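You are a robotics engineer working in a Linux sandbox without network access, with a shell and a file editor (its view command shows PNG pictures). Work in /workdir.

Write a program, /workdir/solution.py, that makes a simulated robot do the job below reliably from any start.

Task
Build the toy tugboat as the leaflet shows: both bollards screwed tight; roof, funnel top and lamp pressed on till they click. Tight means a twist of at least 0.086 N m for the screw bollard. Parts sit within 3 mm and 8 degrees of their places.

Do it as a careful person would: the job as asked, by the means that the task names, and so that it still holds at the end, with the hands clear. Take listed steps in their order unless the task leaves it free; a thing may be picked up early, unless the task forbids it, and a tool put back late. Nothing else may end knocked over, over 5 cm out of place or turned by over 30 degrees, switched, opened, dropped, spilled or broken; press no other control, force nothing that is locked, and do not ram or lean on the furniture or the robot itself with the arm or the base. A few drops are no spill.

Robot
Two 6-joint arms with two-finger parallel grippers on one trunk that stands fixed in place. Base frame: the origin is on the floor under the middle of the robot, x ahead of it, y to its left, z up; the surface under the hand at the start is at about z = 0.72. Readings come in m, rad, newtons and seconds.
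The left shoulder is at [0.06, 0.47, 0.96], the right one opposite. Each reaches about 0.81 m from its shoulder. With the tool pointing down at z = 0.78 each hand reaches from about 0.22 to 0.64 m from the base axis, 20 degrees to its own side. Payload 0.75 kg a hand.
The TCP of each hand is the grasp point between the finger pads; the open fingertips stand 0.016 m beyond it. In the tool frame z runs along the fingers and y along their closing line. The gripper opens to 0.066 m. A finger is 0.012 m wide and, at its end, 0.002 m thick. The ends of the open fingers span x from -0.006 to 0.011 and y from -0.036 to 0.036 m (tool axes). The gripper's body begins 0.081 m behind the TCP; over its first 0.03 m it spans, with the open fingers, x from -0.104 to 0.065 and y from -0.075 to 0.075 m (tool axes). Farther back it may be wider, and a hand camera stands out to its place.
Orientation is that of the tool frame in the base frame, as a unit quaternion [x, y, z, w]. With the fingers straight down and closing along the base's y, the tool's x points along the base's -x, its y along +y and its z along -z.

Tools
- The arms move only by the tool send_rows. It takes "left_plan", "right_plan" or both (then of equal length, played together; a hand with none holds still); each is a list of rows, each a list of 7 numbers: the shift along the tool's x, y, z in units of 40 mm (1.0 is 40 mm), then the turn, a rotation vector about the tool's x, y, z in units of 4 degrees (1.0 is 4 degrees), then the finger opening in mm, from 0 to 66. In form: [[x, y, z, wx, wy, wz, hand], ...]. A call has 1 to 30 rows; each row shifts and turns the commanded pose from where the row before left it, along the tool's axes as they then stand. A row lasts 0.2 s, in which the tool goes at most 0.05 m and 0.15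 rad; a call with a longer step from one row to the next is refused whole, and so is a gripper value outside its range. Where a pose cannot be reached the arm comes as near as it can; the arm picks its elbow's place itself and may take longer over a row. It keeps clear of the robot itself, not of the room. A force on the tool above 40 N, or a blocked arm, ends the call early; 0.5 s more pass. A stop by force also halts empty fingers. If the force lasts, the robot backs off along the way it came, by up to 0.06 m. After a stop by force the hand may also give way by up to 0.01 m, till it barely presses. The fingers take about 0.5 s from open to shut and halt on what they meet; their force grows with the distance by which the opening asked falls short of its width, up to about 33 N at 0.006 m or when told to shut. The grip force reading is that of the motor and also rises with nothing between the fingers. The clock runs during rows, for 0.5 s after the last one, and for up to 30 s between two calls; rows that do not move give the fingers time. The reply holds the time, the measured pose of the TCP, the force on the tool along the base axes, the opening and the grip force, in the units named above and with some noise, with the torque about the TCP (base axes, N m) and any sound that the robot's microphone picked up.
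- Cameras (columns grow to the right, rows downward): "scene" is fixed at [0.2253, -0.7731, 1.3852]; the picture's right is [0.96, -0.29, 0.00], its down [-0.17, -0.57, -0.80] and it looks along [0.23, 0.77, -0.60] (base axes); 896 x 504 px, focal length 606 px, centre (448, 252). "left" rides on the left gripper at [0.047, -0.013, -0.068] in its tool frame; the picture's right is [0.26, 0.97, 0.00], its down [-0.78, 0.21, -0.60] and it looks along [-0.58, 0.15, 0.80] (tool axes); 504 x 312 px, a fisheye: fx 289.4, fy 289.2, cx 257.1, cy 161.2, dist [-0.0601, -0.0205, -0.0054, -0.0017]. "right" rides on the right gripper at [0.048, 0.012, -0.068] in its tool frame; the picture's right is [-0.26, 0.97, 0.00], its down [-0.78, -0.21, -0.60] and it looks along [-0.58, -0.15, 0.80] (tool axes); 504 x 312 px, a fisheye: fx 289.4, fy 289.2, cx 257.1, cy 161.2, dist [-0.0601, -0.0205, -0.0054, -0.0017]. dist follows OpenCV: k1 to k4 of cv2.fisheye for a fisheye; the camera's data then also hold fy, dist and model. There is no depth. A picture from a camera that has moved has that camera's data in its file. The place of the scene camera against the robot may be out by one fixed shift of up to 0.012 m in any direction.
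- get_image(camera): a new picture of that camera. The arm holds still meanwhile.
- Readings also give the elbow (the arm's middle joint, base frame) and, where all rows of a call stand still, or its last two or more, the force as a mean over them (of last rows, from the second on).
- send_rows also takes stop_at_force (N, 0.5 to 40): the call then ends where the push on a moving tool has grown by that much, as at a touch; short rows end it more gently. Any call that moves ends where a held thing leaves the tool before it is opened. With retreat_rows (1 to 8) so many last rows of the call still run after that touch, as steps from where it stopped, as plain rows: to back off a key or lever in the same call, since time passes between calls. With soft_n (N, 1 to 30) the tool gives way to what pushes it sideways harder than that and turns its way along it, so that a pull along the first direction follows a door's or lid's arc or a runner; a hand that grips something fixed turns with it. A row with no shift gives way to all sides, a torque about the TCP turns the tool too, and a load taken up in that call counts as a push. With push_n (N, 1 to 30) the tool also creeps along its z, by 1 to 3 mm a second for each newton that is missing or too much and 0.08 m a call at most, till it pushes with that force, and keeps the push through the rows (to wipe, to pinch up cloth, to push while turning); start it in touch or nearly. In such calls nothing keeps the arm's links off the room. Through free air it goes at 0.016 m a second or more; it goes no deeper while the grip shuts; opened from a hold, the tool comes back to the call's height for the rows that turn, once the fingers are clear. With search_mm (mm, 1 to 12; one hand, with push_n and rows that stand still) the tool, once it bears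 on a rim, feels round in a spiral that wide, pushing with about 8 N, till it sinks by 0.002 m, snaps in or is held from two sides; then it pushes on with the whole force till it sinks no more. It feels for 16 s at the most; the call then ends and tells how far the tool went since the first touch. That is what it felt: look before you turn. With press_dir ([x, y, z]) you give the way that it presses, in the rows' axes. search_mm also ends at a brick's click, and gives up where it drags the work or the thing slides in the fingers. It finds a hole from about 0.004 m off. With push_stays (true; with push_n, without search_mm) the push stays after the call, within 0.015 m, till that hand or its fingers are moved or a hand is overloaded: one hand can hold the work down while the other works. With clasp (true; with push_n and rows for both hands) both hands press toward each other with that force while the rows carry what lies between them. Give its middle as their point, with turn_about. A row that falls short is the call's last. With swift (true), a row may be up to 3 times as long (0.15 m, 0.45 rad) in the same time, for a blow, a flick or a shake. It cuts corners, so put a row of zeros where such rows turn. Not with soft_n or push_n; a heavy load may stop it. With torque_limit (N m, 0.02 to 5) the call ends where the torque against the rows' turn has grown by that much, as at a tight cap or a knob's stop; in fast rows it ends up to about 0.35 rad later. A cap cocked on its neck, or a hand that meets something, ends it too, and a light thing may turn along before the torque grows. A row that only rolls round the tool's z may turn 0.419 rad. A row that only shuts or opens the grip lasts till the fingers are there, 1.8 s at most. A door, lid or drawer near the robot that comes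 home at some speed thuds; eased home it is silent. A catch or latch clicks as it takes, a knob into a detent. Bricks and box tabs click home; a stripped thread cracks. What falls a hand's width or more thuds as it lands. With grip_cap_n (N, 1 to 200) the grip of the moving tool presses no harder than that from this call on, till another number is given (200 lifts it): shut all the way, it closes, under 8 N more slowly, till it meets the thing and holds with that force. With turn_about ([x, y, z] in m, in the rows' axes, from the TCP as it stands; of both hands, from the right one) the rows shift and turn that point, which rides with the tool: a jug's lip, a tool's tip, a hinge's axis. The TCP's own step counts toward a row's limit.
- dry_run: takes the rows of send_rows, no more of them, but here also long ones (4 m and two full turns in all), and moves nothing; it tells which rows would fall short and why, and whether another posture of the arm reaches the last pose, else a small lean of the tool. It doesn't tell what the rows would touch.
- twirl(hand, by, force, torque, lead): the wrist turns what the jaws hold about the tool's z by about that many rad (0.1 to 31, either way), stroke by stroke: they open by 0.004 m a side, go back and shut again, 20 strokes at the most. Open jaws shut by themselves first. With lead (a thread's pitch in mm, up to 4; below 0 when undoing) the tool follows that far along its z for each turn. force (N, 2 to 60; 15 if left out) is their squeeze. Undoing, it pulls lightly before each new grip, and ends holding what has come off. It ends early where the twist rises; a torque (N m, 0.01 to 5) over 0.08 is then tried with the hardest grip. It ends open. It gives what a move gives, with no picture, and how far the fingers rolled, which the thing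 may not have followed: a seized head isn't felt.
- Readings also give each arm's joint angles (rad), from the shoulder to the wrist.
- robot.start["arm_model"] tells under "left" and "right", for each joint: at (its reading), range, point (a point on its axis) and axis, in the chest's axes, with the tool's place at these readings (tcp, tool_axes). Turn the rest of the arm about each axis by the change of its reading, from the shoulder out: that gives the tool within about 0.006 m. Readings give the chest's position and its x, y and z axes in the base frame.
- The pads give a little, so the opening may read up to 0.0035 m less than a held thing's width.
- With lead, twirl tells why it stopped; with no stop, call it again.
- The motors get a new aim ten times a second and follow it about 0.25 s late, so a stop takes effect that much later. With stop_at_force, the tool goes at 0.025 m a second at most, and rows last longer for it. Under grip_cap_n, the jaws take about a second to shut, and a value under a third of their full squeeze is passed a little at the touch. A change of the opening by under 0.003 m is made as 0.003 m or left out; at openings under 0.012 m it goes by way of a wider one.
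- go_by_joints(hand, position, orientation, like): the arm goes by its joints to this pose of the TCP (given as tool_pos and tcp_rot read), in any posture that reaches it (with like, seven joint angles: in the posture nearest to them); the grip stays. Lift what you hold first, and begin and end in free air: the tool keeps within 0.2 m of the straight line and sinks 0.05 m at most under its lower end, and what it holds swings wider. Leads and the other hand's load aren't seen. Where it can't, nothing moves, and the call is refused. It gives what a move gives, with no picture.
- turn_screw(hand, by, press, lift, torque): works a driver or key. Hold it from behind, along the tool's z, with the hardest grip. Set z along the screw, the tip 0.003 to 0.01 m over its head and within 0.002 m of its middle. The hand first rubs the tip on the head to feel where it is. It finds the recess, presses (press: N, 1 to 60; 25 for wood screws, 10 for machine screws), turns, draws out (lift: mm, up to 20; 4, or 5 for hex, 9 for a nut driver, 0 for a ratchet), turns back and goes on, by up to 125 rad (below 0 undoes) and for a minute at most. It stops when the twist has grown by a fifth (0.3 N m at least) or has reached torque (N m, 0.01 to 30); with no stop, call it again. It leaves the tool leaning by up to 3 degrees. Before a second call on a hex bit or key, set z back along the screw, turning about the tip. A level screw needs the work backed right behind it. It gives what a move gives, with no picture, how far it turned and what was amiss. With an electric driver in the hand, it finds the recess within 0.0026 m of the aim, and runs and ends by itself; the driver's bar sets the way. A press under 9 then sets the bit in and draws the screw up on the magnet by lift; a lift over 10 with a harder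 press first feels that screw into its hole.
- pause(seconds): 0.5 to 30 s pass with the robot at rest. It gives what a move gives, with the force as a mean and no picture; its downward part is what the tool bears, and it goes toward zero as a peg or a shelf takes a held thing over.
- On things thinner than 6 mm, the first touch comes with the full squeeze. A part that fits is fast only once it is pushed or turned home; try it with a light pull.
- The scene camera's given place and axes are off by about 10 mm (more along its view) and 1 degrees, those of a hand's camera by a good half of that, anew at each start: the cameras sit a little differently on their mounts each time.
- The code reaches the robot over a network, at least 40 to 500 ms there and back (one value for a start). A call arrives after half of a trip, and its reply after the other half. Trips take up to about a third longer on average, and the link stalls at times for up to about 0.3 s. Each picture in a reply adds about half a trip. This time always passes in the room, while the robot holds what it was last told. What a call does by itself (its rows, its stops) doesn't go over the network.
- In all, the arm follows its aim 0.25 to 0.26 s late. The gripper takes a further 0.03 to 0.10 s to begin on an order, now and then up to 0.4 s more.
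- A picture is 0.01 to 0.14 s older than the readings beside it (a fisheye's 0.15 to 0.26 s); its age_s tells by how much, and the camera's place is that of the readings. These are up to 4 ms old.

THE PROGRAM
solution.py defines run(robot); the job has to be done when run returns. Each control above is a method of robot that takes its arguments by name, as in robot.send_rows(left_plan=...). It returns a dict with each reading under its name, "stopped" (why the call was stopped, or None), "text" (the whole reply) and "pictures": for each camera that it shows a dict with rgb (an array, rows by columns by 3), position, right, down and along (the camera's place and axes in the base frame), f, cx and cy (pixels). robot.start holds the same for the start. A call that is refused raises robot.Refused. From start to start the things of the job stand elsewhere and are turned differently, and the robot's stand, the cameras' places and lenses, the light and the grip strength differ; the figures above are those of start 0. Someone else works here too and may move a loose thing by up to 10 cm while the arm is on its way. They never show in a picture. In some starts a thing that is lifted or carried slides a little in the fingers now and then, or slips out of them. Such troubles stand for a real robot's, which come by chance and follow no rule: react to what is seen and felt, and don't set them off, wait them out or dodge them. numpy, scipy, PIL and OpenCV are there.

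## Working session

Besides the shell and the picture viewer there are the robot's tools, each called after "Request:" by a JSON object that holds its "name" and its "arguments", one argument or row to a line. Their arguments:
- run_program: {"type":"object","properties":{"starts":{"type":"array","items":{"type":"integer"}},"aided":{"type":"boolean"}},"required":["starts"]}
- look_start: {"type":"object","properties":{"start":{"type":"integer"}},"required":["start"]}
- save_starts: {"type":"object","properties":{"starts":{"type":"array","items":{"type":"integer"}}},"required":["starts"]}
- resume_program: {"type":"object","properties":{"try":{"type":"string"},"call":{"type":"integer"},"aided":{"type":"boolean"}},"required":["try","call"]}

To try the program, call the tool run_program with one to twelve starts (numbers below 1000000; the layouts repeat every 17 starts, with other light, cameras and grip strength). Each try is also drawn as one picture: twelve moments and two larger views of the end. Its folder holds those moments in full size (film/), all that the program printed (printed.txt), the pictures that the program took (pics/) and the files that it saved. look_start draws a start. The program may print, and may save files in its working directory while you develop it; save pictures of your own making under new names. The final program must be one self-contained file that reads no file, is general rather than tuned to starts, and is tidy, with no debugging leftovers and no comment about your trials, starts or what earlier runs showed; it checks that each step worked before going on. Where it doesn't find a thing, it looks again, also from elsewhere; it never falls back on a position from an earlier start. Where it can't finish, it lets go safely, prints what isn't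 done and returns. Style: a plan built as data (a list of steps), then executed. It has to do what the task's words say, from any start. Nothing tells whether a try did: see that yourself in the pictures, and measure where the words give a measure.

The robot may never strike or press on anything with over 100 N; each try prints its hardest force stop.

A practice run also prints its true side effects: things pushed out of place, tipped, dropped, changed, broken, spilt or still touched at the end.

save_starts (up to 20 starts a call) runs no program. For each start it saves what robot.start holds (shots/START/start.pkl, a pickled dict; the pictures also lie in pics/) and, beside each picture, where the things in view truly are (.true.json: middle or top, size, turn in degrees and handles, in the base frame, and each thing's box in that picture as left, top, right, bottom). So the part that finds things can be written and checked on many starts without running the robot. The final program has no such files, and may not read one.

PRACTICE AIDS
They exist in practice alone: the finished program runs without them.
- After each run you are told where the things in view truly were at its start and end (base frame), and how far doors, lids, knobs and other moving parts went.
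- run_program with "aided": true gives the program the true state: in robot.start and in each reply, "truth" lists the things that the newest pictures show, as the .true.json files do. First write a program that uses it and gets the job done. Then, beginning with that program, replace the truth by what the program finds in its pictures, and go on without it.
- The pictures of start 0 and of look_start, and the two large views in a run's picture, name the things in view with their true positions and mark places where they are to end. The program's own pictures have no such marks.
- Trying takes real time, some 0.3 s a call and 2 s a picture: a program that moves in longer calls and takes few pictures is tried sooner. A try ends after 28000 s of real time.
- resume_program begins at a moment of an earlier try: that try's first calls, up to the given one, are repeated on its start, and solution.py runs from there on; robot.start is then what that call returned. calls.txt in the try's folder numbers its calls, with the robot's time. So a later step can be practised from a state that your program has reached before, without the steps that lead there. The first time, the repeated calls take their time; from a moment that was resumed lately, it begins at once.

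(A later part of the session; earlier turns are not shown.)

```bash
cd /workdir; cat src/space.py; cat src/parts.py
```

```text
from parts import *
# ---------------------------------------------------------------- free space

GAZE = unit([0.0, -0.33, 1.0])
MARGINS = ((0, 0.2), (1, 0.4), (2, 0.6), (4, 0.8), (7, 0.8), (12, 12.0))
AMPLE = len(MARGINS)
STAND_FRONT, STAND_TOP, CLIMB = 0.183, 0.84, 1.5
HAND_BOXES = (((-28, 28), (-79, 79), (-115, -78)), ((-110, -20), (-29, 29), (-140, -84)),
              ((20, 70), (-5, 31), (-112, -62)), ((-35, 35), (-35, 35), (-230, -115)))
KNUCKLE = ((-30, 29), (6, 30), (-81, -37))
FINGER_POINTS, KNUCKLE_POINTS = FINGERS[1].skin(3 * MM), Shape().box(*KNUCKLE, "finger").done().skin(9 * MM)
FINGER_POINTS = FINGER_POINTS[FINGER_POINTS[:, 2] > -0.04]
PALM_POINTS = np.concatenate([Shape().box(*box, "finger").done().skin(10 * MM) for box in HAND_BOXES])


def paired(points, opening):
    one = points + (0, opening / 2, 0)
    return np.concatenate([one, one * (1, -1, 1)])


def palm_points(arm, opening):
    return np.concatenate([PALM_POINTS * (1, arm.mirror, 1), paired(KNUCKLE_POINTS, opening)])


def hand_points(arm, opening):
    return np.concatenate([palm_points(arm, opening), paired(FINGER_POINTS, opening)])


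def lifted(poses, by):
    return poses + frame(UP * by) - np.eye(4)


def height_map(parts, corner, cells, cell, floor):
    """The height of the parts over a grid; a small or steep face counts as high as its highest corner."""
    top = np.full(cells, floor, np.float32)
    faces = [carry(part.pose, part.shape.vertices)[part.shape.quads[part.shape.normals @ part.pose[2, :3] > 0.02]] for part in parts]
    for face in sorted((face for some in faces for face in some), key=lambda face: face[:, 2].max()):
        outline, size = np.round((face[:, :2] - corner)[:, ::-1] / cell * 16).astype(np.int32), np.ptp(face, axis=0)
        normal = unit(cross(face[2] - face[0], face[3] - face[1])) if size[2] > 2 * MM and size @ size > 0.07 ** 2 else 0 * UP
        if normal[2] < 0.3:
            cv2.fillConvexPoly(top, outline, float(face[:, 2].max()), shift=4)
        else:
            under = np.nonzero(cv2.fillConvexPoly(np.zeros(cells, np.uint8), outline, 1, shift=4))
            top[under] = np.maximum(top[under], (face[0] @ normal - (corner + np.transpose(under) * cell) @ normal[:2]) / normal[2])
    return top


class Ground:
    """Height maps of all that stands on the table, each with a wider margin than the one before."""

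    def __init__(self, parts, back_wall=np.ones_like, floor=TABLE_TOP, corner=(0.1, -0.6), size=(800, 1200)):
        self.corner, self.size, self.floor = np.array(corner), np.array(size), floor
        top = height_map(parts, self.corner, size, MM, floor)
        beyond = corner[0] + np.arange(size[0])[:, None] * MM - back_wall(corner[1] + np.arange(size[1]) * MM)
        top = np.maximum(top, floor + np.clip(1.75 * beyond, 0, 0.33)).astype(np.float32)
        if floor == TABLE_TOP:
            top[:int((STAND_FRONT - corner[0]) / MM)] = STAND_TOP
        maps, grown = [], 0
        for across, above in MARGINS:
            top = cv2.dilate(top, cv2.getStructuringElement(cv2.MORPH_ELLIPSE, (2 * (across - grown) + 1,) * 2))
            maps.append((top + np.float32(above * MM - floor)).astype(np.float16))
            grown = across
        self.maps = np.stack(maps, -1).reshape(-1, AMPLE)

    def cells(self, points):
        cell = np.clip(((points[..., :2] - self.corner) / MM + 0.5).astype(int), 0, self.size - 1)
        return cell[..., 0] * self.size[1] + cell[..., 1]

    def room(self, poses, points):
        """For each pose, how many of the margins the points keep; 0 is a collision."""
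        kept = np.zeros(len(poses), int)
        for start in range(0, len(poses), 100):
            some = poses[start:start + 100]
            placed = points @ some[:, :3, :3].transpose(0, 2, 1) + (some[:, None, :3, 3] - UP * self.floor)
            cells, kept[start:start + 100] = self.cells(placed), AMPLE
            pose, point = np.nonzero(self.maps[cells, -1] > placed[..., 2])
            np.minimum.at(kept, start + pose, (self.maps[cells[pose, point]] <= placed[pose, point, 2:]).sum(1))
        return kept

    def depth(self, poses, points):
        """For each pose, by how much it has to rise for the points to keep the widest margin."""
        placed = points @ poses[:, :3, :3].transpose(0, 2, 1) + (poses[:, None, :3, 3] - UP * self.floor)
        return (self.maps[self.cells(placed), -1] - placed[..., 2]).max(1)

    def hides(self, target, eyes):
        """Whether something stands between a point and each of the eyes."""
        line = target + unit(eyes - target)[:, None] * np.arange(0.025, 0.12, 0.003)[:, None]
        return (self.maps[self.cells(line), 2] > line[..., 2] - self.floor).any(1)


def raised(arm, joints, height):
    """The joints that hold the tool at a height, drawn toward the shoulder as far as the reach demands."""
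    pose = arm.pose_at(joints)
    lift, inward = max(height - pose[2, 3], 0), unit((arm.base[:3, 3] - pose[:3, 3]) * (1, 1, 0))
    for ease, back in ((ease, back) for ease in (1, 0.7, 0.4, 0) for back in np.arange(0, 0.6 * lift + MM, 0.005)):
        turn = rot_of(vector_of(tool_turn(heading(pose) + np.pi, 0) @ pose[:3, :3].T) * (1 - ease))
        high = frame(pose[:3, 3] + UP * lift + inward * back, turn @ pose[:3, :3])
        if arm.reaches(high) and np.abs(arm.joints_at(high) - joints).max() < 1.5:
            return arm.joints_at(high)
    return joints


def route(arm, ground, goal, points):
    """A series of joint angles that takes the points, which ride with the tool, up, across and down to the goal."""
    start, best = arm.joints, None
    ends = [arm.pose_at(start), arm.pose_at(goal)]
    tight = ground.room(np.array(ends), points)
    for lift in (None, 0.0, 0.025, 0.05, 0.08, 0.12, 0.17, 0.23):
        stops = [start, goal]
        if lift is not None:
            stops[1:1] = [raised(arm, joints, max(end[2, 3] for end in ends) + lift) for joints in stops]
        poses = np.array([arm.pose_at(joints) for a, b in zip(stops, stops[1:])
                          for joints in np.linspace(a, b, int(np.abs(b - a).max() / 0.025) + 2)])
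        due = np.full(len(poses), AMPLE)
        for end, room in zip(ends, tight):
            if room < AMPLE:
                due = np.minimum(due, room + np.linalg.norm(poses[:, :3, 3] - end[:3, 3], axis=1) // 0.012)
        short = np.maximum(due - ground.room(poses, points), 0).max()
        if best is None or short < best[0]:
            best = short, stops
        if short == 0:
            break
    if best[0] > 2:
        raise Setback(f"the {arm.side} arm has no free way")
    return [start] + [stop for before, stop in zip(best[1], best[1][1:]) if np.abs(stop - before).max() > 1e-4]


def low_route(arm, ground, goal, points):
    """Rows that carry a load to the goal no higher than the things on the way demand, or None if the arm cannot follow."""
    joints = np.linspace(arm.joints, goal, 60)
    poses = np.array([arm.pose_at(each) for each in joints])
    height, gone = poses[:, 2, 3], np.append(0, np.cumsum(np.linalg.norm(np.diff(poses[:, :2, 3], axis=0), axis=1)))
    least = height + ground.depth(poses, points)
    least = np.maximum(least + np.minimum(np.minimum(gone, gone[-1] - gone) / 3, 8 * MM), min(height[0], height[-1]))
    least[[0, -1]] = np.maximum(least[[0, -1]], height[[0, -1]])
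    least = (least - CLIMB * np.abs(gone[:, None] - gone)).max(1)
    least = np.minimum(np.maximum.accumulate(least), np.maximum.accumulate(least[::-1])[::-1])
    poses[:, 2, 3] = least
    way = np.vstack([joints[0], arm.joints_at(poses), goal])
    if not arm.reaches(poses).all() or np.abs(np.diff(way[1:-1], axis=0)).max() > 0.25:
        return None
    return arm.rows_along(way, 0.7)


def viewpoint(arm, ground, target, distance, taken=(), slant=0.45):
    """Joint angles from which the hand's camera sees a point well, and from another side than the eyes in `taken`."""
    ahead, poses = arm.bearing(target), []
    for yaw, tilt in ((ahead + yaw, tilt) for yaw in np.radians(range(-150, 151, 15)) for tilt in np.radians(range(-40, 41, 10))):
        turn = tool_turn(yaw, tilt)
        poses.append(frame(target - turn @ carry(arm.mount, GAZE * distance), turn))
    poses = np.array(poses)
    poses = poses[arm.reaches(poses)]
    poses = poses[ground.room(lifted(poses, -0.015), hand_points(arm, WIDE_OPEN)) == AMPLE]
    if not len(poses):
        return None
    eyes, joints = (poses @ arm.mount)[:, :3, 3], arm.joints_at(poses)
    sights = unit(eyes - target)
    cost = 4 * (np.arccos(sights[:, 2]) - slant) ** 2 + 0.25 * np.abs(joints - arm.joints).max(1) + 3 * ground.hides(target, eyes)
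    cost += 0.3 * np.maximum(0.6 - joints[:, [2, 4]], 0).sum(1) / 0.3 + 0.1 * np.abs(joints[:, 5])
    for eye in taken:
        cost += 1.5 * np.exp(-0.5 * (np.linalg.norm(sights - unit(eye - target), axis=1) / 0.35) ** 2)
    return joints[cost.argmin()]
from arm import *
# ---------------------------------------------------------------- the kit (millimetres; x points to the bow)

BOARD_TOP, TABLE_TOP = 0.728, 0.7205
QUARTER = np.pi / 2
ROUND = 24
PAD = np.array([3.6, 0.0, 12.9]) * MM
TILTS = np.radians([*range(-130, -60, 10), *range(-60, 61, 5), *range(70, 131, 10)])


def spot(x=0.0, y=0.0, z=0.0, rot=None):
    return frame((x, y, z), rot)


def mirrored(half):
    return np.array([(x, -y) for x, y in half] + list(half[::-1]))


def oblong(length, width):
    return mirrored([(-length, width), (length, width)])


def polygon(radius, sides=20):
    angles = (np.arange(sides) + 0.5) * 2 * np.pi / sides
    return radius * np.column_stack([np.cos(angles), np.sin(angles)])


def level(outline, z):
    return np.column_stack([outline, np.full(len(outline), z)])


def inset(outline, by):
    inward = unit(np.roll(outline, -1, 0) - outline)[:, ::-1] * (-1, 1)
    before = np.roll(inward, 1, 0)
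    return outline + by * (inward + before) / (1 + (inward * before).sum(1))[:, None]


def wall(quarter, out, along=0.0, z=0.0):
    """A frame on an upright wall that faces so many quarter turns from the bow."""
    return frame(rot=rot_z(quarter * QUARTER)) @ spot(out, along, z, np.array([[0, 0, 1.0], [1, 0, 0], [0, 1, 0]]))


STUDS, HOLES, POCKETS = (-109.5, 104.0), (-109.0, 105.0), (-45.6, 19.3)
RIM, FLOOR, DECK, CABIN, HOUSE, ROOF, RING = 43.4, 18.2, 5.9, 35.3, 30.9, 10.6, 13.9
POST, CUP, PEG, FORK = -26.1, (71.1, 29.0), (-75.8, 35.2), (-165.6, 0.0, 35.6)
DECK_RIM = np.array([(-135.1, 48.2), (-119.2, 57.7), (27.9, 57.7), (64.8, 53.1), (95.1, 43.0), (120.0, 26.0), (135.1, 7.0)])


def hull_shape():
    rim = mirrored([(-135.3, 48.1), (-117.0, 57.3), (26.8, 57.3), (63.1, 52.9), (93.2, 43.1), (118.2, 26.5), (133.5, 7.4)])
    shape = Shape().loft([level(rim * (0.894, 0.786), 0), level(rim, RIM), level(inset(rim, 4.2), RIM),
                          level(inset(rim, 7.1), FLOOR)], "red")
    for x in STUDS:
        shape.turned([(6.9, FLOOR), (6.9, 43.8)], "red", spot(x))
        shape.turned([(4.0, 43.8), (4.0, 62.0), (3.0, 63.9)], "white", spot(x))
    for x in POCKETS:
        walls = ((17.7, FLOOR), (17.7, 22.6), (14.8, 22.6), (14.8, FLOOR))
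        shape.loft([level(oblong(half, half) + (x, 0), z) for half, z in walls], "red", (False, False))
    for y in ((-31.4, -23.7), (23.7, 31.4)):
        shape.box((-177.4, -130.3), y, (22.0, 32.1), "red")
        shape.box((-177.4, -169.9), y, (32.1, 42.3), "red").box((-161.3, -153.8), y, (32.1, 42.3), "red")
    return shape


def deck_shape():
    shape = Shape().prism(mirrored(DECK_RIM), 0, DECK, "tan").box((-45.0, 45.3), (-23.1, 23.1), (DECK, 18.5), "tan")
    for x in HOLES:
        shape.patch(polygon(4.56), spot(x, 0, DECK), "hole")
    for side in (-1, 1):
        shape.turned([(6.87, DECK), (6.87, 17.0)], "tan", spot(PEG[0], side * PEG[1]))
        shape.tube(10.46, 13.45, DECK, 12.3, "tan", spot(CUP[0], side * CUP[1]))
    return shape


def cabin_shape():
    shape = Shape().loft([level(oblong(49.85, 27.85), z) for z in (0, 14.4, CABIN)], ["blue", "white"])
    shape.box((10.8, 43.1), (-19.1, 19.1), (CABIN, 42.5), "white")
    shape.turned([(5.75, CABIN), (5.75, 77.6), (4.5, 77.6), (4.5, 85.3), (3.0, 86.8)], "white", spot(POST))
    for quarter in (1, 3):
        for along in (-33.9, -11.3, 11.3, 33.9):
            shape.patch(polygon(5.87), wall(quarter, 27.85, along, 24.85), "glass")
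    return shape


def house_shape():
    shape = Shape().box((-21, 21), (-23.9, 23.9), (0, HOUSE), "yellow").box((-18.4, 18.4), (-21.35, 21.35), (HOUSE, 35.4), "yellow")
    for quarter in range(4):
        out, middle, half = (23.9, 9.25, 7.57) if quarter % 2 else (21.0, 10.6, 8.65)
        for along in (-middle, middle):
            shape.patch(oblong(half, 6.05), wall(quarter, out, along, 21.9), "glass")
    return shape


def life_ring_shape():
    corners = ((12.8, 3.2), (12.8, 8.3), (11.2, 8.3), (11.2, 3.2))
    profile = [(r + 3.2 * np.sin(a), z - 3.2 * np.cos(a))
               for k, (r, z) in enumerate(corners) for a in (k + np.array([0, 0.5, 1])) * QUARTER]
    return Shape().turned(profile + profile[:1], "orange", caps=(False, False), smooth=True)


def lamp_shape():
    dome = [(7.27, 8.7)] + [(7.27 * np.cos(a), 13.1 + 7.3 * np.sin(a)) for a in np.linspace(0, 1.4, 6)]
    return Shape().turned([(7.1, 0), (7.1, 8.7)], "orange").turned(dome, "amber", smooth=True)


def wheel_shape():
    shape, axle = Shape(), spot(rot=rot_x(QUARTER))
    for low in (-22.6, 19.4):
        shape.prism(polygon(25.0, 8), low, low + 3.2, "yellow", axle)
    for low in (-32.8, 22.6):
        shape.turned([(3.5, low), (3.5, low + 10.2)], "white", axle)
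    for k in range(4):
        shape.box((-24.5, 24.5), (-19.4, 19.4), (-1, 1), "yellow", spot(rot=rot_y((k + 0.5) * np.pi / 4)))
    return shape


def finger_shape(side):
    """A finger in the tool's frame, with the hand shut."""
    rings = []
    for z, front in ((-81, 19.2), (-59, 19.1), (-57, 23.6), (-54, 25.8), (-51, 27.0), (-48, 27.1), (-45, 26.4),
                     (-42, 24.2), (-38, 19.3), (15.88, 8.55)):
        back = 15.8 - z
        low, inner, outer = -1.36 - 0.358 * min(back, 68), 0.1 * min(back, 73) - 0.05, 1.81 + 0.442 * back if z > -40 else 27.07
        near, far = sorted((side * inner, side * outer))
        rings.append(np.array([(low, near, z), (front, near, z), (front, far, z), (low, far, z)]))
    return Shape().loft(rings, "finger").done()


FINGERS = {side: finger_shape(side) for side in (-1, 1)}


class Pinch:
    """Where a part may be held: the point between the pads, the width there, and the headings of the closing line.

    Without headings the part is held end to end."""

    def __init__(self, point, width, headings=(0,), toll=0.0):
        self.point, self.width, self.toll = np.array(point) * MM, width * MM, toll
        turns = [tool_turn(yaw, tilt) for yaw in np.radians(headings) for tilt in TILTS] or [rot_x(QUARTER), rot_x(-QUARTER)]
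        self.tools = [frame(self.point, turn if len(headings) else turn @ tool_turn(0, 0)) @ frame(-PAD) for turn in turns]


class Kind:
    """A sort of part: its shape, how often it repeats in a turn, its pinches and the ways it can lie."""

    def __init__(self, name, shape, repeats=1, pinches=(), tumbles=(), flips=False, rolls=False, swivels=False, hollow=0.0):
        self.name, self.shape, self.repeats, self.pinches, self.hollow = name, shape.done(), repeats, pinches, hollow * MM
        self.swivels, self.turns_that_count = swivels, np.array([1, not rolls, repeats != ROUND])
        self.twins = [frame(rot=rot_z(k * 2 * np.pi / repeats)) for k in range(repeats)]
        if flips:
            self.twins += [twin @ frame(UP * self.shape.high[2], rot_x(np.pi)) for twin in self.twins]
        self.rests = [frame(-UP * (self.shape.vertices @ turn[2]).min(), turn) for turn in (np.eye(3), *tumbles)]


class Part:
    def __init__(self, kind, pose):
        self.kind, self.shape, self.pose, self.fitted = kind, kind.shape, pose, False

    @property
    def middle(self):
        return carry(self.pose, self.shape.middle)

    @property
    def top(self):
        return carry(self.pose, self.shape.vertices)[:, 2].max()

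    @property
    def upright(self):
        return min(lean(self.pose @ twin) for twin in self.kind.twins) < 0.4

    def misfit(self, seat):
        """How far the part is beside and above a seat, and by what angle it is turned from it."""
        miss = self.middle - carry(seat, self.shape.middle)
        turns = [vector_of((inverse(seat @ twin) @ self.pose)[:3, :3]) for twin in self.kind.twins]
        return np.hypot(*miss[:2]), miss[2], np.linalg.norm(min(turns, key=np.linalg.norm) * self.kind.turns_that_count)


ON_SIDE, ON_EDGE, OVER = rot_y(QUARTER), rot_x(QUARTER), rot_y(np.pi)
ANY_WAY = range(0, 360, 15)

BOARD = Kind("board", Shape().box((-349.2, 349.2), (-179.1, 179.1), (-7.6, 0), "teal"), 2)
HULL = Kind("hull", hull_shape())
DECK_PLATE = Kind("deck", deck_shape(), 1, [Pinch((x, 0, 13), 46.2, (0, 180), toll) for x, toll in ((-6, 0), (-28, 3), (16, 3), (30, 6))])
WEIGHT = Kind("ballast weight", Shape().box((-13.85, 13.85), (-13.85, 13.85), (0, 19.3), "steel"), 4,
              [Pinch((0, 0, 13.5), 27.7)], [ON_SIDE], True)
BOLLARD = Kind("bollard", Shape().turned([(8.5, 0), (8.5, 7.45), (12.57, 7.45), (12.57, 17.8), (8.6, 19), (2, 20)], "black"),
               ROUND, [Pinch((0, 0, 12.8), 25.1)], [ON_SIDE, OVER, rot_y(1.07)])
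BARREL = Kind("barrel", Shape().turned([(9.7, z) for z in (0, 7.3, 9.9, 17.6, 20.2, 27.5)],
                                       ["brown", "hoop", "brown", "hoop", "brown"]),
              ROUND, [Pinch((0, 0, 17), 19.4)], [ON_SIDE], True)
LIFE_RING = Kind("life ring", life_ring_shape(), ROUND, [Pinch((0, 0, 7.5), 32.0)], [ON_SIDE], True, hollow=8.0)
CABIN_BOX = Kind("cabin", cabin_shape(), 1, [Pinch((0, 0, 24), 55.7, (0, 180)), Pinch((POST, 0, 56), 11.5, ANY_WAY, 3.0)],
                 [ON_EDGE, ON_EDGE.T, ON_SIDE, ON_SIDE.T, rot_x(2.01), rot_x(-2.01), rot_y(2.55), rot_y(-1.94)])
RED_RING, WHITE_RING = (Kind(f"{paint} funnel ring", Shape().tube(6.5, 14.8, 0, RING, paint), ROUND,
                             [Pinch((0, 0, 8.5), 29.6)], [ON_SIDE], True, hollow=6.5) for paint in ("red", "white"))
FUNNEL_TOP = Kind("funnel top", Shape().turned([(15.77, 0), (15.77, 16.6), (12.5, 16.6), (12.5, 12.4)], "black"),
                  ROUND, [Pinch((0, 0, 9), 31.5)], [ON_SIDE, OVER], hollow=12.5)
WHEELHOUSE = Kind("wheelhouse", house_shape(), 2, [Pinch((0, 0, 21), 47.8), Pinch((0, 0, 21), 42.0, (90,))], [ON_SIDE, ON_EDGE, OVER])
ROOF_PLATE = Kind("roof", Shape().box((-22.8, 22.8), (-25.75, 25.75), (0, ROOF), "blue").tube(7.3, 10.6, ROOF, 22.3, "blue"), 2,
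                  [Pinch((0, 0, 7.5), 51.5), Pinch((0, 0, 7.5), 45.6, (90,)), Pinch((0, 0, 17.5), 21.2, ANY_WAY[:12], 3.0)],
                  [OVER, ON_SIDE, ON_EDGE, rot_y(2.37), rot_x(2.48)])
MAST = Kind("mast", Shape().turned([(7, 0), (7, 26), (3.64, 26), (3.64, 57.2), (2.24, 57.2), (2.24, 65.2), (1, 66.7)], "white"),
            ROUND, [Pinch((0, 0, 19.5), 14.0)], [ON_SIDE])
PENNANT = Kind("pennant", Shape().tube(4.15, 7, 0, 17.6, "green").prism([(6.5, 0.3), (31.7, 9), (6.5, 17.5)], -1, 1, "green",
                                                                      spot(rot=ON_EDGE)),
               1, [Pinch((0, 0, 9.5), 14.0, (0, 180)), Pinch((0, 0, 9.5), 14.0, (-30, -15, 15, 30, 150, 165, 195, 210), 1.0),
                   Pinch((0, 0, 13.5), 14.0, (-45, -30, 0, 30, 45, 135, 150, 180, 210, 225), 3.0),
                   *(Pinch((0, side * out, 8.8), 14.0, (80, 90, 100), out) for side in (-1, 1) for out in (3.5, 5, 6.5))],
               [rot_y(0.19) @ ON_EDGE], True, swivels=True)
LAMP = Kind("lamp", lamp_shape(), ROUND, [Pinch((0, 0, 9.5), 14.4), Pinch((0, 0, 10.2), 20.3, (), 4.0)], [ON_SIDE])
WHEEL = Kind("paddle wheel", wheel_shape(), 2, [Pinch((0, 0, 15), 45.2), Pinch((0, 19, 0), 46.2, (90, 270), 8.0)], [rot_x(1.08)], rolls=True)

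KIT = [CABIN_BOX, WHEEL, WHEELHOUSE, ROOF_PLATE, WEIGHT, WEIGHT, FUNNEL_TOP, RED_RING, RED_RING, WHITE_RING, LIFE_RING,
       LIFE_RING, BARREL, BARREL, BOLLARD, BOLLARD, MAST, PENNANT, LAMP]
```

```bash
cd /workdir; cat src/scene.py
```

```text
from space import *
# ---------------------------------------------------------------- what the cameras tell

FLAT = np.array([30 * MM, 30 * MM, 1e-6, 1e-6, 1e-6, 1.0])
LEANING = np.array([6 * MM] * 3 + [0.2] * 3)
SLACK = np.array([0.35 * MM] * 3 + [0.002] * 3)
IN_CRADLE = np.array([1 * MM, 1 * MM, 1e-6, 1e-6, 1e-6, 0.008])
ARM_SPREAD = np.array([0.01] * 3 + [0.03] * 3 + [0.001] + [0.03] * 5)
KNUCKLES = {side: Shape().box((-32, 29), sorted((side * 9, side * 45)), (-81, -39), "finger").done() for side in (-1, 1)}


class Shot:
    """A picture with the joint angles at which it was taken."""

    def __init__(self, arm, picture):
        self.arm, self.picture, self.joints, self.opening = arm, picture, arm.joints.copy(), arm.opening
        self.slack, self.masks = np.eye(4), None
        self.slack = inverse(self.camera) @ arm.trim @ self.camera
        board = picture.board_colour()
        arm.board_colour = arm.board_colour if board is None else board
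        picture.sort_hues(arm.board_colour)

    @property
    def camera(self):
        return self.arm.base @ linkage(self.joints + self.arm.zero)[2] @ self.arm.mount @ self.slack

    def hand(self, shapes=FINGERS):
        tool = self.camera @ inverse(self.arm.mount)
        return [(shape, tool @ frame((0, side * self.opening / 2, 0))) for side, shape in shapes.items()]

    def sketch(self, bodies):
        """The distance and the hue of the bodies at every third pixel."""
        cells = np.stack(np.meshgrid(*(np.arange(1, size, 3) for size in self.picture.size)), -1)
        depth, _, _, hue = render(self.camera, bodies, self.picture.rays(cells.reshape(-1, 2)))
        return depth.reshape(cells.shape[:2]), hue.reshape(cells.shape[:2])

    def guard(self, held=False):
        """The pixels that the hand may cover; a held part is seen up to the very fingers."""
        if self.masks is None:
            masks = [np.isfinite(self.sketch(self.hand(shapes))[0]).repeat(3, 0).repeat(3, 1) for shapes in (KNUCKLES, FINGERS)]
            self.masks = [cv2.dilate(mask.astype(np.uint8), np.ones((9, 9))) > 0 for mask in (masks[0] | masks[1], masks[0])]
        return self.masks[held]

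    def shows(self, point):
        seen = carry(inverse(self.camera), point)
        pixel = self.picture.project(seen)
        return seen[2] > 0 and self.picture.holds(pixel, 8) and not self.guard()[int(pixel[1]), int(pixel[0])]

    def edges(self, parts, wanted, reach, spacing=3.0, held=False):
        bodies = [(part.shape, part.pose) for part in parts] + self.hand()
        found = expected_edges(self.picture, self.camera, bodies, [parts.index(part) for part in wanted], spacing, self.guard(held))
        return [(part, match_edges(self.picture, edges, reach)) for part, edges in zip(wanted, found) if len(edges.depth)]


def in_frame(terms, pose, target):
    """Turn derivatives by a motion in the frame `pose` into those by a motion in the frame `target`."""
    local = inverse(target) @ pose
    shift = terms[:, :3] @ local[:3, :3].T
    return np.hstack([shift, terms[:, 3:] @ local[:3, :3].T + cross(local[:3, 3], shift)])


def find_mount(arm, shots):
    """Work out how the camera sits on the hand from the outlines of the fingers."""
    shifts = (np.array(list(np.ndindex(15, 15, 19))) - (7, 7, 9)) * (2, 2, 2.5) * MM
    score, arm.mount = np.zeros(len(shifts)), arm.nominal_mount

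    def outlines(shot):
        fingers = [(shape, frame((0, side * shot.opening / 2, 0))) for side, shape in FINGERS.items()]
        found = expected_edges(shot.picture, arm.mount, fingers, (0, 1), 3.0)
        return [(inverse(arm.mount) @ pose, edges.only(edges.border)) for (_, pose), edges in zip(fingers, found)]

    for shot in shots:
        grey = np.log(shot.picture.soft.max(2) + 5)
        bright = cv2.GaussianBlur(np.clip(grey, *np.percentile(grey, (20, 50))), (0, 0), 1.5)
        for _, edges in outlines(shot):
            edges = edges.only((edges.points[:, 2] > -0.025) & (np.arange(len(edges.depth)) % 2 == 0))
            for way in (-1, 1):
                points = shot.picture.rays(edges.pixels + way * 6 * edges.normals) * edges.depth[:, None]
                cell = np.clip(shot.picture.project(points - shifts[:, None]).astype(int), 0, shot.picture.size - 1)
                score += way * bright[cell[..., 1], cell[..., 0]] @ np.sign(edges.step[:, 0])
    arm.mount = arm.nominal_mount @ frame(shifts[score.argmax()])
    prior = np.diag(np.repeat([0.01, 0.015], 3) ** -2.0)
    for reach in (12, 8, 6, 4, 3, 2, 2):
        normal, pull, fits = prior.copy(), prior @ step_of(inverse(arm.nominal_mount) @ arm.mount), []
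        for shot in shots:
            for local, edges in outlines(shot):
                miss, slope, weight = edge_terms(shot.picture, local, match_edges(shot.picture, edges, reach), max(0.6, 0.35 * reach))
                slope = -in_frame(slope, local, np.eye(4))
                normal, pull = normal + slope.T @ (slope * weight[:, None]), pull + slope.T @ (weight * miss)
                fits.extend((np.abs(miss) < 0.8) & (weight > 0))
        arm.mount = arm.mount @ nudge(-np.linalg.solve(normal, pull))
    return np.mean(fits)


def calibrate(shots, parts, loose, reaches):
    """Adjust the arms, the pictures and the loose parts together till the parts' edges fit all pictures."""
    arms = list(dict.fromkeys(shot.arm for shot in shots))
    places, size = {}, 0
    for thing, count in [(arm, 12) for arm in arms] + [(thing, 6) for thing in shots + loose]:
        places[thing], size = np.arange(size, size + count), size + count
    for reach in reaches:
        found = [(shot, part, edges) for shot in shots for part, edges in shot.edges(parts, parts, reach, 4.0 + reach / 4)]
        for scale in (max(0.8, 0.6 * reach), max(0.6, 0.3 * reach)):
            spread, pull = np.zeros(size), np.zeros(size)
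            for arm in arms:
                spread[places[arm]], pull[places[arm]] = ARM_SPREAD, np.append(step_of(inverse(arm.shoulder) @ arm.base), arm.zero)
            for shot in shots:
                spread[places[shot]], pull[places[shot]] = SLACK * max(1, reach / 6), step_of(shot.slack)
            for part in loose:
                spread[places[part]] = FLAT * (0.2, 0.2, 1, 1, 1, 0.2)
            normal, pull, chains, fits = np.diag(spread ** -2), pull / spread ** 2, {}, {shot: [0] for shot in shots}
            for shot in shots:
                axes, pivots, _ = linkage(shot.joints + shot.arm.zero)
                joints = np.hstack([cross(pivots, axes), axes])
                chains[shot] = shot.camera, np.vstack([np.eye(6), joints]).T
            for shot, part, edges in found:
                camera, chain = chains[shot]
                miss, slope, weight = edge_terms(shot.picture, inverse(camera) @ part.pose, edges, scale)
                terms = [-in_frame(slope, part.pose, shot.arm.base) @ chain, -in_frame(slope, part.pose, camera)]
                index = [places[shot.arm], places[shot]]
                if part in loose:
                    terms.append(in_frame(slope, part.pose, frame(part.pose[:3, 3])))
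                    index.append(places[part])
                terms, index, weight = np.hstack(terms), np.concatenate(index), weight / max(1, reach / 3) ** 2
                normal[np.ix_(index, index)] += terms.T @ (terms * weight[:, None])
                pull[index] += terms.T @ (weight * miss)
                fits[shot].extend((np.abs(miss) < 0.8) & (weight > 0))
            step = -np.linalg.solve(normal, pull)
            for arm in arms:
                arm.base, arm.zero = arm.base @ nudge(step[places[arm][:6]]), arm.zero + step[places[arm][6:]]
            for shot in shots:
                shot.slack = shot.slack @ nudge(step[places[shot]])
            for part in loose:
                part.pose = frame(part.pose[:3, 3] + step[places[part][:3]], rot_of(step[places[part][3:]]) @ part.pose[:3, :3])
    return np.array([np.mean(fits[shot]) for shot in shots])


def fit(shots, parts, moving, spread, reaches, about=None, held=False):
    """Move some parts as one body till their edges fit the pictures; gives the share of edges that do, and their number."""
    about = frame(moving[0].middle) if about is None else about
    first, total, fits = [part.pose for part in moving], np.zeros(6), []
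    for reach in reaches:
        found = [(shot, shot.camera, part, edges) for shot in shots for part, edges in shot.edges(parts, moving, reach, 2.0, held)]
        for scale in (max(0.8, 0.6 * reach), max(0.7, 0.4 * reach), max(0.6, 0.25 * reach)):
            normal, pull, fits = np.diag(spread ** -2.0), total / spread ** 2, []
            doubt = max(1, reach / 2) * max(1, sum(len(entry[3].depth) for entry in found) / 300)
            for shot, camera, part, edges in found:
                miss, slope, weight = edge_terms(shot.picture, inverse(camera) @ part.pose, edges, scale)
                slope, weight = in_frame(slope, part.pose, shifted(about, about[:3, :3] @ total[:3])), weight / doubt
                normal, pull = normal + slope.T @ (slope * weight[:, None]), pull + slope.T @ (weight * miss)
                fits.extend((np.abs(miss) < 0.9) & (weight > 0))
            total = total - np.linalg.solve(normal, pull)
            for part, pose in zip(moving, first):
                part.pose = about @ nudge(total) @ inverse(about) @ pose
    for part, pose in zip(moving, first):
        if part.kind.repeats == ROUND:
            part.pose = part.pose @ frame(rot=rot_z(-step_of(inverse(pose) @ part.pose)[5]))
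    return np.sum(fits) / (len(fits) + 5), len(fits)


def register(shot, parts, plays, boat, spread, reaches):
    """Move the camera of a picture, the parts of the boat as one, and each known part within its play, till their edges fit.

    Gives for each part that shows the share of its edges that fit and their number, and the motion of the boat."""
    known, slack, keel = list(plays), shot.slack, frame(boat[0].middle)
    first, middles = [part.pose for part in known], [frame(part.middle) for part in known]
    spreads = np.concatenate([spread, IN_CRADLE, *plays.values()])
    total, shares = np.zeros(len(spreads)), {}
    for reach in reaches:
        found, shares = shot.edges(parts, known, reach, 2.0), {}
        for scale in (max(0.8, 0.6 * reach), max(0.7, 0.4 * reach), max(0.6, 0.25 * reach)):
            firm = spreads ** -2.0 * np.where(np.arange(len(spreads)) < 12, 1, max(1, reach / 3) ** 2)
            normal, pull, camera = np.diag(firm), total * firm, shot.camera
            for part, edges in found:
                miss, slope, weight = edge_terms(shot.picture, inverse(camera) @ part.pose, edges, scale)
                terms = np.hstack([-in_frame(slope, part.pose, camera), in_frame(slope, part.pose, keel) * (part in boat),
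                                   in_frame(slope, part.pose, frame(part.middle))])
                index = np.append(np.arange(12), np.arange(12, 18) + 6 * known.index(part))
                shares[part] = np.mean((np.abs(miss) < 0.9) & (weight > 0)), len(miss)
                weight = weight / max(1, reach / 2) / (1 + len(miss) / 150)
                normal[np.ix_(index, index)] += terms.T @ (terms * weight[:, None])
                pull[index] += terms.T @ (weight * miss)
            total = total - np.linalg.solve(normal, pull)
            shot.slack, motion = slack @ nudge(total[:6]), keel @ nudge(total[6:12]) @ inverse(keel)
            for part, pose, middle, step in zip(known, first, middles, total.reshape(-1, 6)[2:]):
                part.pose = (motion if part in boat else np.eye(4)) @ middle @ nudge(step) @ inverse(middle) @ pose
    return shares, motion


def align(shot, parts):
    """Turn the camera of a picture till the colours of known parts roughly fall where they show."""
    _, hue = shot.sketch([(part.shape, part.pose) for part in parts])
    hue = np.where(cv2.dilate((hue >= 0).astype(np.uint8), np.ones((13, 13))) > 0, np.maximum(hue, HUE_OF["teal"]), -1)
    row, column = np.nonzero((hue >= 0) & ~shot.guard()[1::3, 1::3])
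    row, column = (index[::len(index) // 1200 + 1] for index in (row, column))
    if len(row) < 200:
        return
    rays, best = shot.picture.rays(np.column_stack([column, row]) * 3 + 1), np.zeros(3)
    for step, count in ((0.03, 9), (0.01, 7)):
        turns = best + (np.array(list(np.ndindex(count, count, count))) - count // 2) * step
        pixels = shot.picture.project(rays @ Rotation.from_rotvec(turns).as_matrix())
        cell = np.clip(pixels.astype(int), 0, shot.picture.size - 1)
        odds = shot.picture.odds[cell[..., 1] // 2, cell[..., 0] // 2, hue[row, column]]
        seen = shot.picture.holds(pixels) & ~shot.guard()[cell[..., 1], cell[..., 0]]
        best = turns[((odds * seen).sum(1) / (seen.sum(1) + 30) - 300 * (turns ** 2).sum(1)).argmax()]
    shot.slack = shot.slack @ frame(rot=rot_of(best))


class Layers:
    """What the pictures show at a few heights over a patch of the table, leaving out the parts that are known."""

    LEVELS = np.array([4, 11, 19, 32]) * MM
    patterns = {}

    def __init__(self, shots, parts, low, high, cell, floor=TABLE_TOP):
        self.low, self.cell = np.array(low), cell
        cells = tuple(((np.array(high) - low) / cell).astype(int))
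        self.floor = height_map(parts, self.low, cells, cell, floor)
        flat = self.low + np.stack(np.meshgrid(*map(np.arange, cells), indexing="ij"), -1) * cell
        points = np.concatenate([np.dstack([flat, self.floor + level]).reshape(-1, 3) for level in self.LEVELS]).astype(np.float32)
        total, weight = np.zeros((len(points), len(HUES)), np.float32), np.zeros((len(points), 1), np.float32)
        for shot in shots:
            seen = carry(inverse(shot.camera).astype(np.float32), points)
            reach = np.linalg.norm(seen, axis=1)
            index = np.flatnonzero((seen[:, 2] > 0.55 * reach) & (reach < 0.55))
            pixels = shot.picture.project(seen[index])
            inside = shot.picture.holds(pixels)
            index, pixels = index[inside], pixels[inside]
            column, row = (pixels + 0.5).astype(int).T
            depth, hue = shot.sketch([(part.shape, part.pose) for part in parts])
            known = cv2.dilate((hue[..., None] == np.arange(len(HUES))).astype(np.uint8), np.ones((3, 3)))
            known[..., HUE_OF["teal"]] = 0
            known[..., HUE_OF["steel"]] = known[..., HUE_OF["white"]] = known[..., HUE_OF["steel"]] | known[..., HUE_OF["white"]]
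            share = ((depth[row // 3, column // 3] > reach[index]) & ~shot.guard()[row, column]) * (0.2 / reach[index]) ** 3
            total[index] += shot.picture.hues(pixels) * (1 - known[row // 3, column // 3]) * (share[:, None] / 255).astype(np.float32)
            weight[index, 0] += share
        self.odds = ((total @ ALIKE + 0.02 * 0.3) / (weight + 0.02)).reshape(len(self.LEVELS), *cells, -1)

    def pattern(self, kind, rest):
        """How a part shows in the layers when it is seen from all round: a zero-mean mask for each level and hue."""
        key = kind, rest, self.cell
        if key not in self.patterns:
            corners = carry(kind.rests[rest], kind.shape.vertices)
            middle = (corners.min(0) + corners.max(0)) / 2 * (1, 1, 0)
            pose, half = shifted(kind.rests[rest], -middle), int((np.hypot(*(corners - middle).T[:2]).max() + 0.01) / self.cell)
            flat = (np.array(list(np.ndindex(2 * half + 1, 2 * half + 1))) - half) * self.cell
            masks = {}
            for k, height in enumerate(self.LEVELS[self.LEVELS < max(corners[:, 2].max() + MM, 0.005)]):
                points, shares = np.column_stack([flat, np.full(len(flat), height)]), np.zeros((len(flat), len(HUES)))
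                for eye in [0.25 * UP] + [rot_z(turn * np.pi / 4) @ (0.13, 0, 0.22) for turn in range(8)]:
                    hue = render(frame(eye), [(kind.shape, pose)], unit(points - eye))[3]
                    shares += (hue[:, None] == np.arange(len(HUES))) / 9
                for hue in np.flatnonzero(shares.max(0) > 0.3):
                    mask = shares[:, hue].reshape(2 * half + 1, -1).astype(np.float32)
                    near = cv2.dilate((shares.sum(1) > 0.4).reshape(mask.shape).astype(np.uint8),
                                      cv2.getStructuringElement(cv2.MORPH_ELLIPSE, (2 * int(0.008 / self.cell) + 1,) * 2)) > 0
                    masks[k, hue] = (mask - mask[near].mean()) * near
            scale = sum((mask ** 2).sum() for mask in masks.values())
            self.patterns[key] = pose, {which: mask / scale for which, mask in masks.items()}, half
        return self.patterns[key]

    def guesses(self, kind, rest, count):
        """The likeliest poses of a part that lies in a given way, with their scores."""
        pose, masks, half = self.pattern(kind, rest)
        on_end = abs(kind.rests[rest][2, 2]) > 0.9
        period = 360 // kind.repeats if on_end else 360
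        yaws = np.arange(0, period, 15 if half * self.cell < 0.05 else 7.5 if half * self.cell < 0.1 else 5)
        best, which = np.full(self.floor.shape, -1, np.float32), np.zeros(self.floor.shape)
        for yaw in yaws:
            spin = cv2.getRotationMatrix2D((half, half), yaw, 1)
            score = sum(cv2.filter2D(self.odds[level, ..., hue], -1, cv2.warpAffine(mask, spin, mask.shape))
                        for (level, hue), mask in masks.items())
            which[score > best], best = yaw, np.maximum(best, score)
        best *= np.where(self.floor > TABLE_TOP + MM, 1, 0.7)
        found = []
        for _ in range(count):
            cell = np.unravel_index(best.argmax(), best.shape)
            around = tuple(slice(max(k - half // 2, 0), k + half // 2 + 1) for k in cell)
            place = (*(self.low + np.array(cell) * self.cell), np.percentile(self.floor[around], 60))
            found.append((float(best[cell]), frame(place, rot_z(np.radians(which[cell]))) @ pose))
            best[around] = -1
        return found


def nearest(shots, point, count):
    return sorted((shot for shot in shots if shot.shows(point)), key=lambda shot: np.linalg.norm(shot.camera[:3, 3] - point))[:count]


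def around(parts, part):
    """The parts that may hide or back a part, and the part itself."""
    return [other for other in parts if other is not part and
            np.linalg.norm(other.middle - part.middle) < other.shape.radius + part.shape.radius + 0.08] + [part]


def agreement(shots, parts, part):
    """How well the pictures show the part's colours where it should show."""
    odds, bodies = [], [(other.shape, other.pose) for other in parts]
    for shot in shots:
        corners = shot.picture.project(carry(inverse(shot.camera) @ part.pose, part.shape.vertices))
        low, high = np.maximum(corners.min(0), 0), np.minimum(corners.max(0), shot.picture.size - 1)
        pixels = low + np.array(list(np.ndindex(22, 22))) / 21 * np.maximum(high - low, 0)
        pixels = pixels[shot.picture.holds(pixels)]
        _, owner, _, hue = render(shot.camera, bodies + shot.hand(), shot.picture.rays(pixels))
        mine = (owner == parts.index(part)) & (hue >= 0)
        shown = shot.picture.hues(pixels[mine]) @ ALIKE / 255
        odds.extend(shown[np.arange(mine.sum()), hue[mine]])
    return np.sum(odds) / (len(odds) + 10)


def swivelled(shots, part, pose):
    """A part's pose and, if the part can swivel, that pose turned till its outer end falls on its colour in the pictures."""
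    if not part.kind.swivels:
        return [pose]
    points = part.shape.skin(2 * MM)
    points = points[points[:, 0] > part.shape.high[0] / 2]
    poses = [pose @ frame(rot=rot_z(angle)) for angle in np.radians(range(0, 360, 2))]
    shown = [sum(shot.picture.hues(shot.picture.project(carry(inverse(shot.camera) @ each, points)))[:, part.shape.paints[0]].mean()
                 for shot in shots) for each in poses]
    return [pose, poses[np.argmax(shown)]]


def merit(shots, parts, part, spread, reaches=(8, 5, 3, 2)):
    """Fit a part to the pictures; gives how well it then suits them, and how many of its edge points should show."""
    company = around(parts, part)
    share, count = fit(shots, company, [part], spread, reaches)
    return share + 0.5 * agreement(shots, company, part), count


def propped(shots, known, layers, kind):
    """The poses, whatever they lean on, in which a part best covers its colours in the pictures; they are bred in a few flocks."""
    draw, shape, views = np.random.default_rng(0), kind.shape, []
    corners = shape.vertices[shape.quads]
    areas = np.linalg.norm(cross(corners[:, 2] - corners[:, 0], corners[:, 3] - corners[:, 1]), axis=1) * (shape.paints >= 0)
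    faces = np.searchsorted(np.cumsum(areas), np.linspace(0, areas.sum(), 302)[1:-1])
    blend = np.einsum("pi,pj->pij", *(np.column_stack([share, 1 - share]) for share in draw.random((2, len(faces)))))
    points = np.einsum("pk,pkd->pd", blend.reshape(-1, 4), corners[faces][:, [0, 1, 3, 2]]) - shape.middle
    for shot in shots:
        depth, hue = shot.sketch([(part.shape, part.pose) for part in known])
        odds = shot.picture.hues(np.argwhere(depth > 0)[:, ::-1] * 3 + 1).reshape(*depth.shape, -1) @ ALIKE / 255
        due = np.where(np.isfinite(depth), hue, HUE_OF["white"])[..., None] == np.arange(len(HUES))
        gain = odds - (odds * cv2.dilate(due.astype(np.uint8), np.ones((3, 3)))).max(2, keepdims=True) - 0.1
        views.append((shot.picture, inverse(shot.camera), np.where(shot.guard()[1::3, 1::3], 0, depth + 4 * MM), gain))

    def scores(placed, normals, paints):
        cell = np.clip(((placed[..., :2] - layers.low) / layers.cell).astype(int), 0, np.array(layers.floor.shape) - 1)
        total = -1.0 * (placed[..., 2] < layers.floor[cell[..., 0], cell[..., 1]] - 4 * MM)
        for picture, view, depth, gain in views:
            seen = carry(view, placed)
            pixels, reach = picture.project(seen), np.linalg.norm(seen, axis=-1)
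            column, row = np.moveaxis(np.clip(pixels, 0, picture.size - 1).astype(int) // 3, -1, 0)
            facing = 1 if normals is None else np.maximum(-(normals @ view[:3, :3].T * seen).sum(-1) / reach, 0)
            total = total + gain[row, column, paints] * facing * (picture.holds(pixels) & (reach < depth[row, column]))
        return total

    top = np.clip(layers.floor.max(), BOARD_TOP + 0.11, BOARD_TOP + 0.15)
    spots = draw.uniform((*layers.low, TABLE_TOP), (*(layers.low + np.array(layers.floor.shape) * layers.cell), top), (60000, 3))
    spots = spots[np.argsort(-scores(spots[:, None], None, np.unique(shape.paints[faces])).max(1))[:int(8000 * shape.radius)]]
    for _ in range(6):
        places, turns = draw.choice(spots, 500), Rotation.from_quat(draw.normal(size=(500, 4))).as_matrix()
        for stride in np.geomspace(0.5, 0.04, 18):
            across = turns.transpose(0, 2, 1)
            totals = scores(points @ across + places[:, None], shape.normals[faces] @ across, shape.paints[faces]).sum(1)
            totals -= 500 * (len(kind.rests) == 1) * (turns[:, 2, 2] < 0.3)
            best, strides = np.argsort(-totals)[:12].repeat(10), stride * (np.arange(120) % 10 / 9)[:, None]
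            places = places[best] + draw.normal(size=(120, 3)) * strides * min(shape.radius, 0.06) * 0.6
            turns = Rotation.from_rotvec(draw.normal(size=(120, 3)) * strides * 1.5).as_matrix() @ turns[best]
        yield totals.max(), frame(places[0], turns[0]) @ frame(-shape.middle)
```

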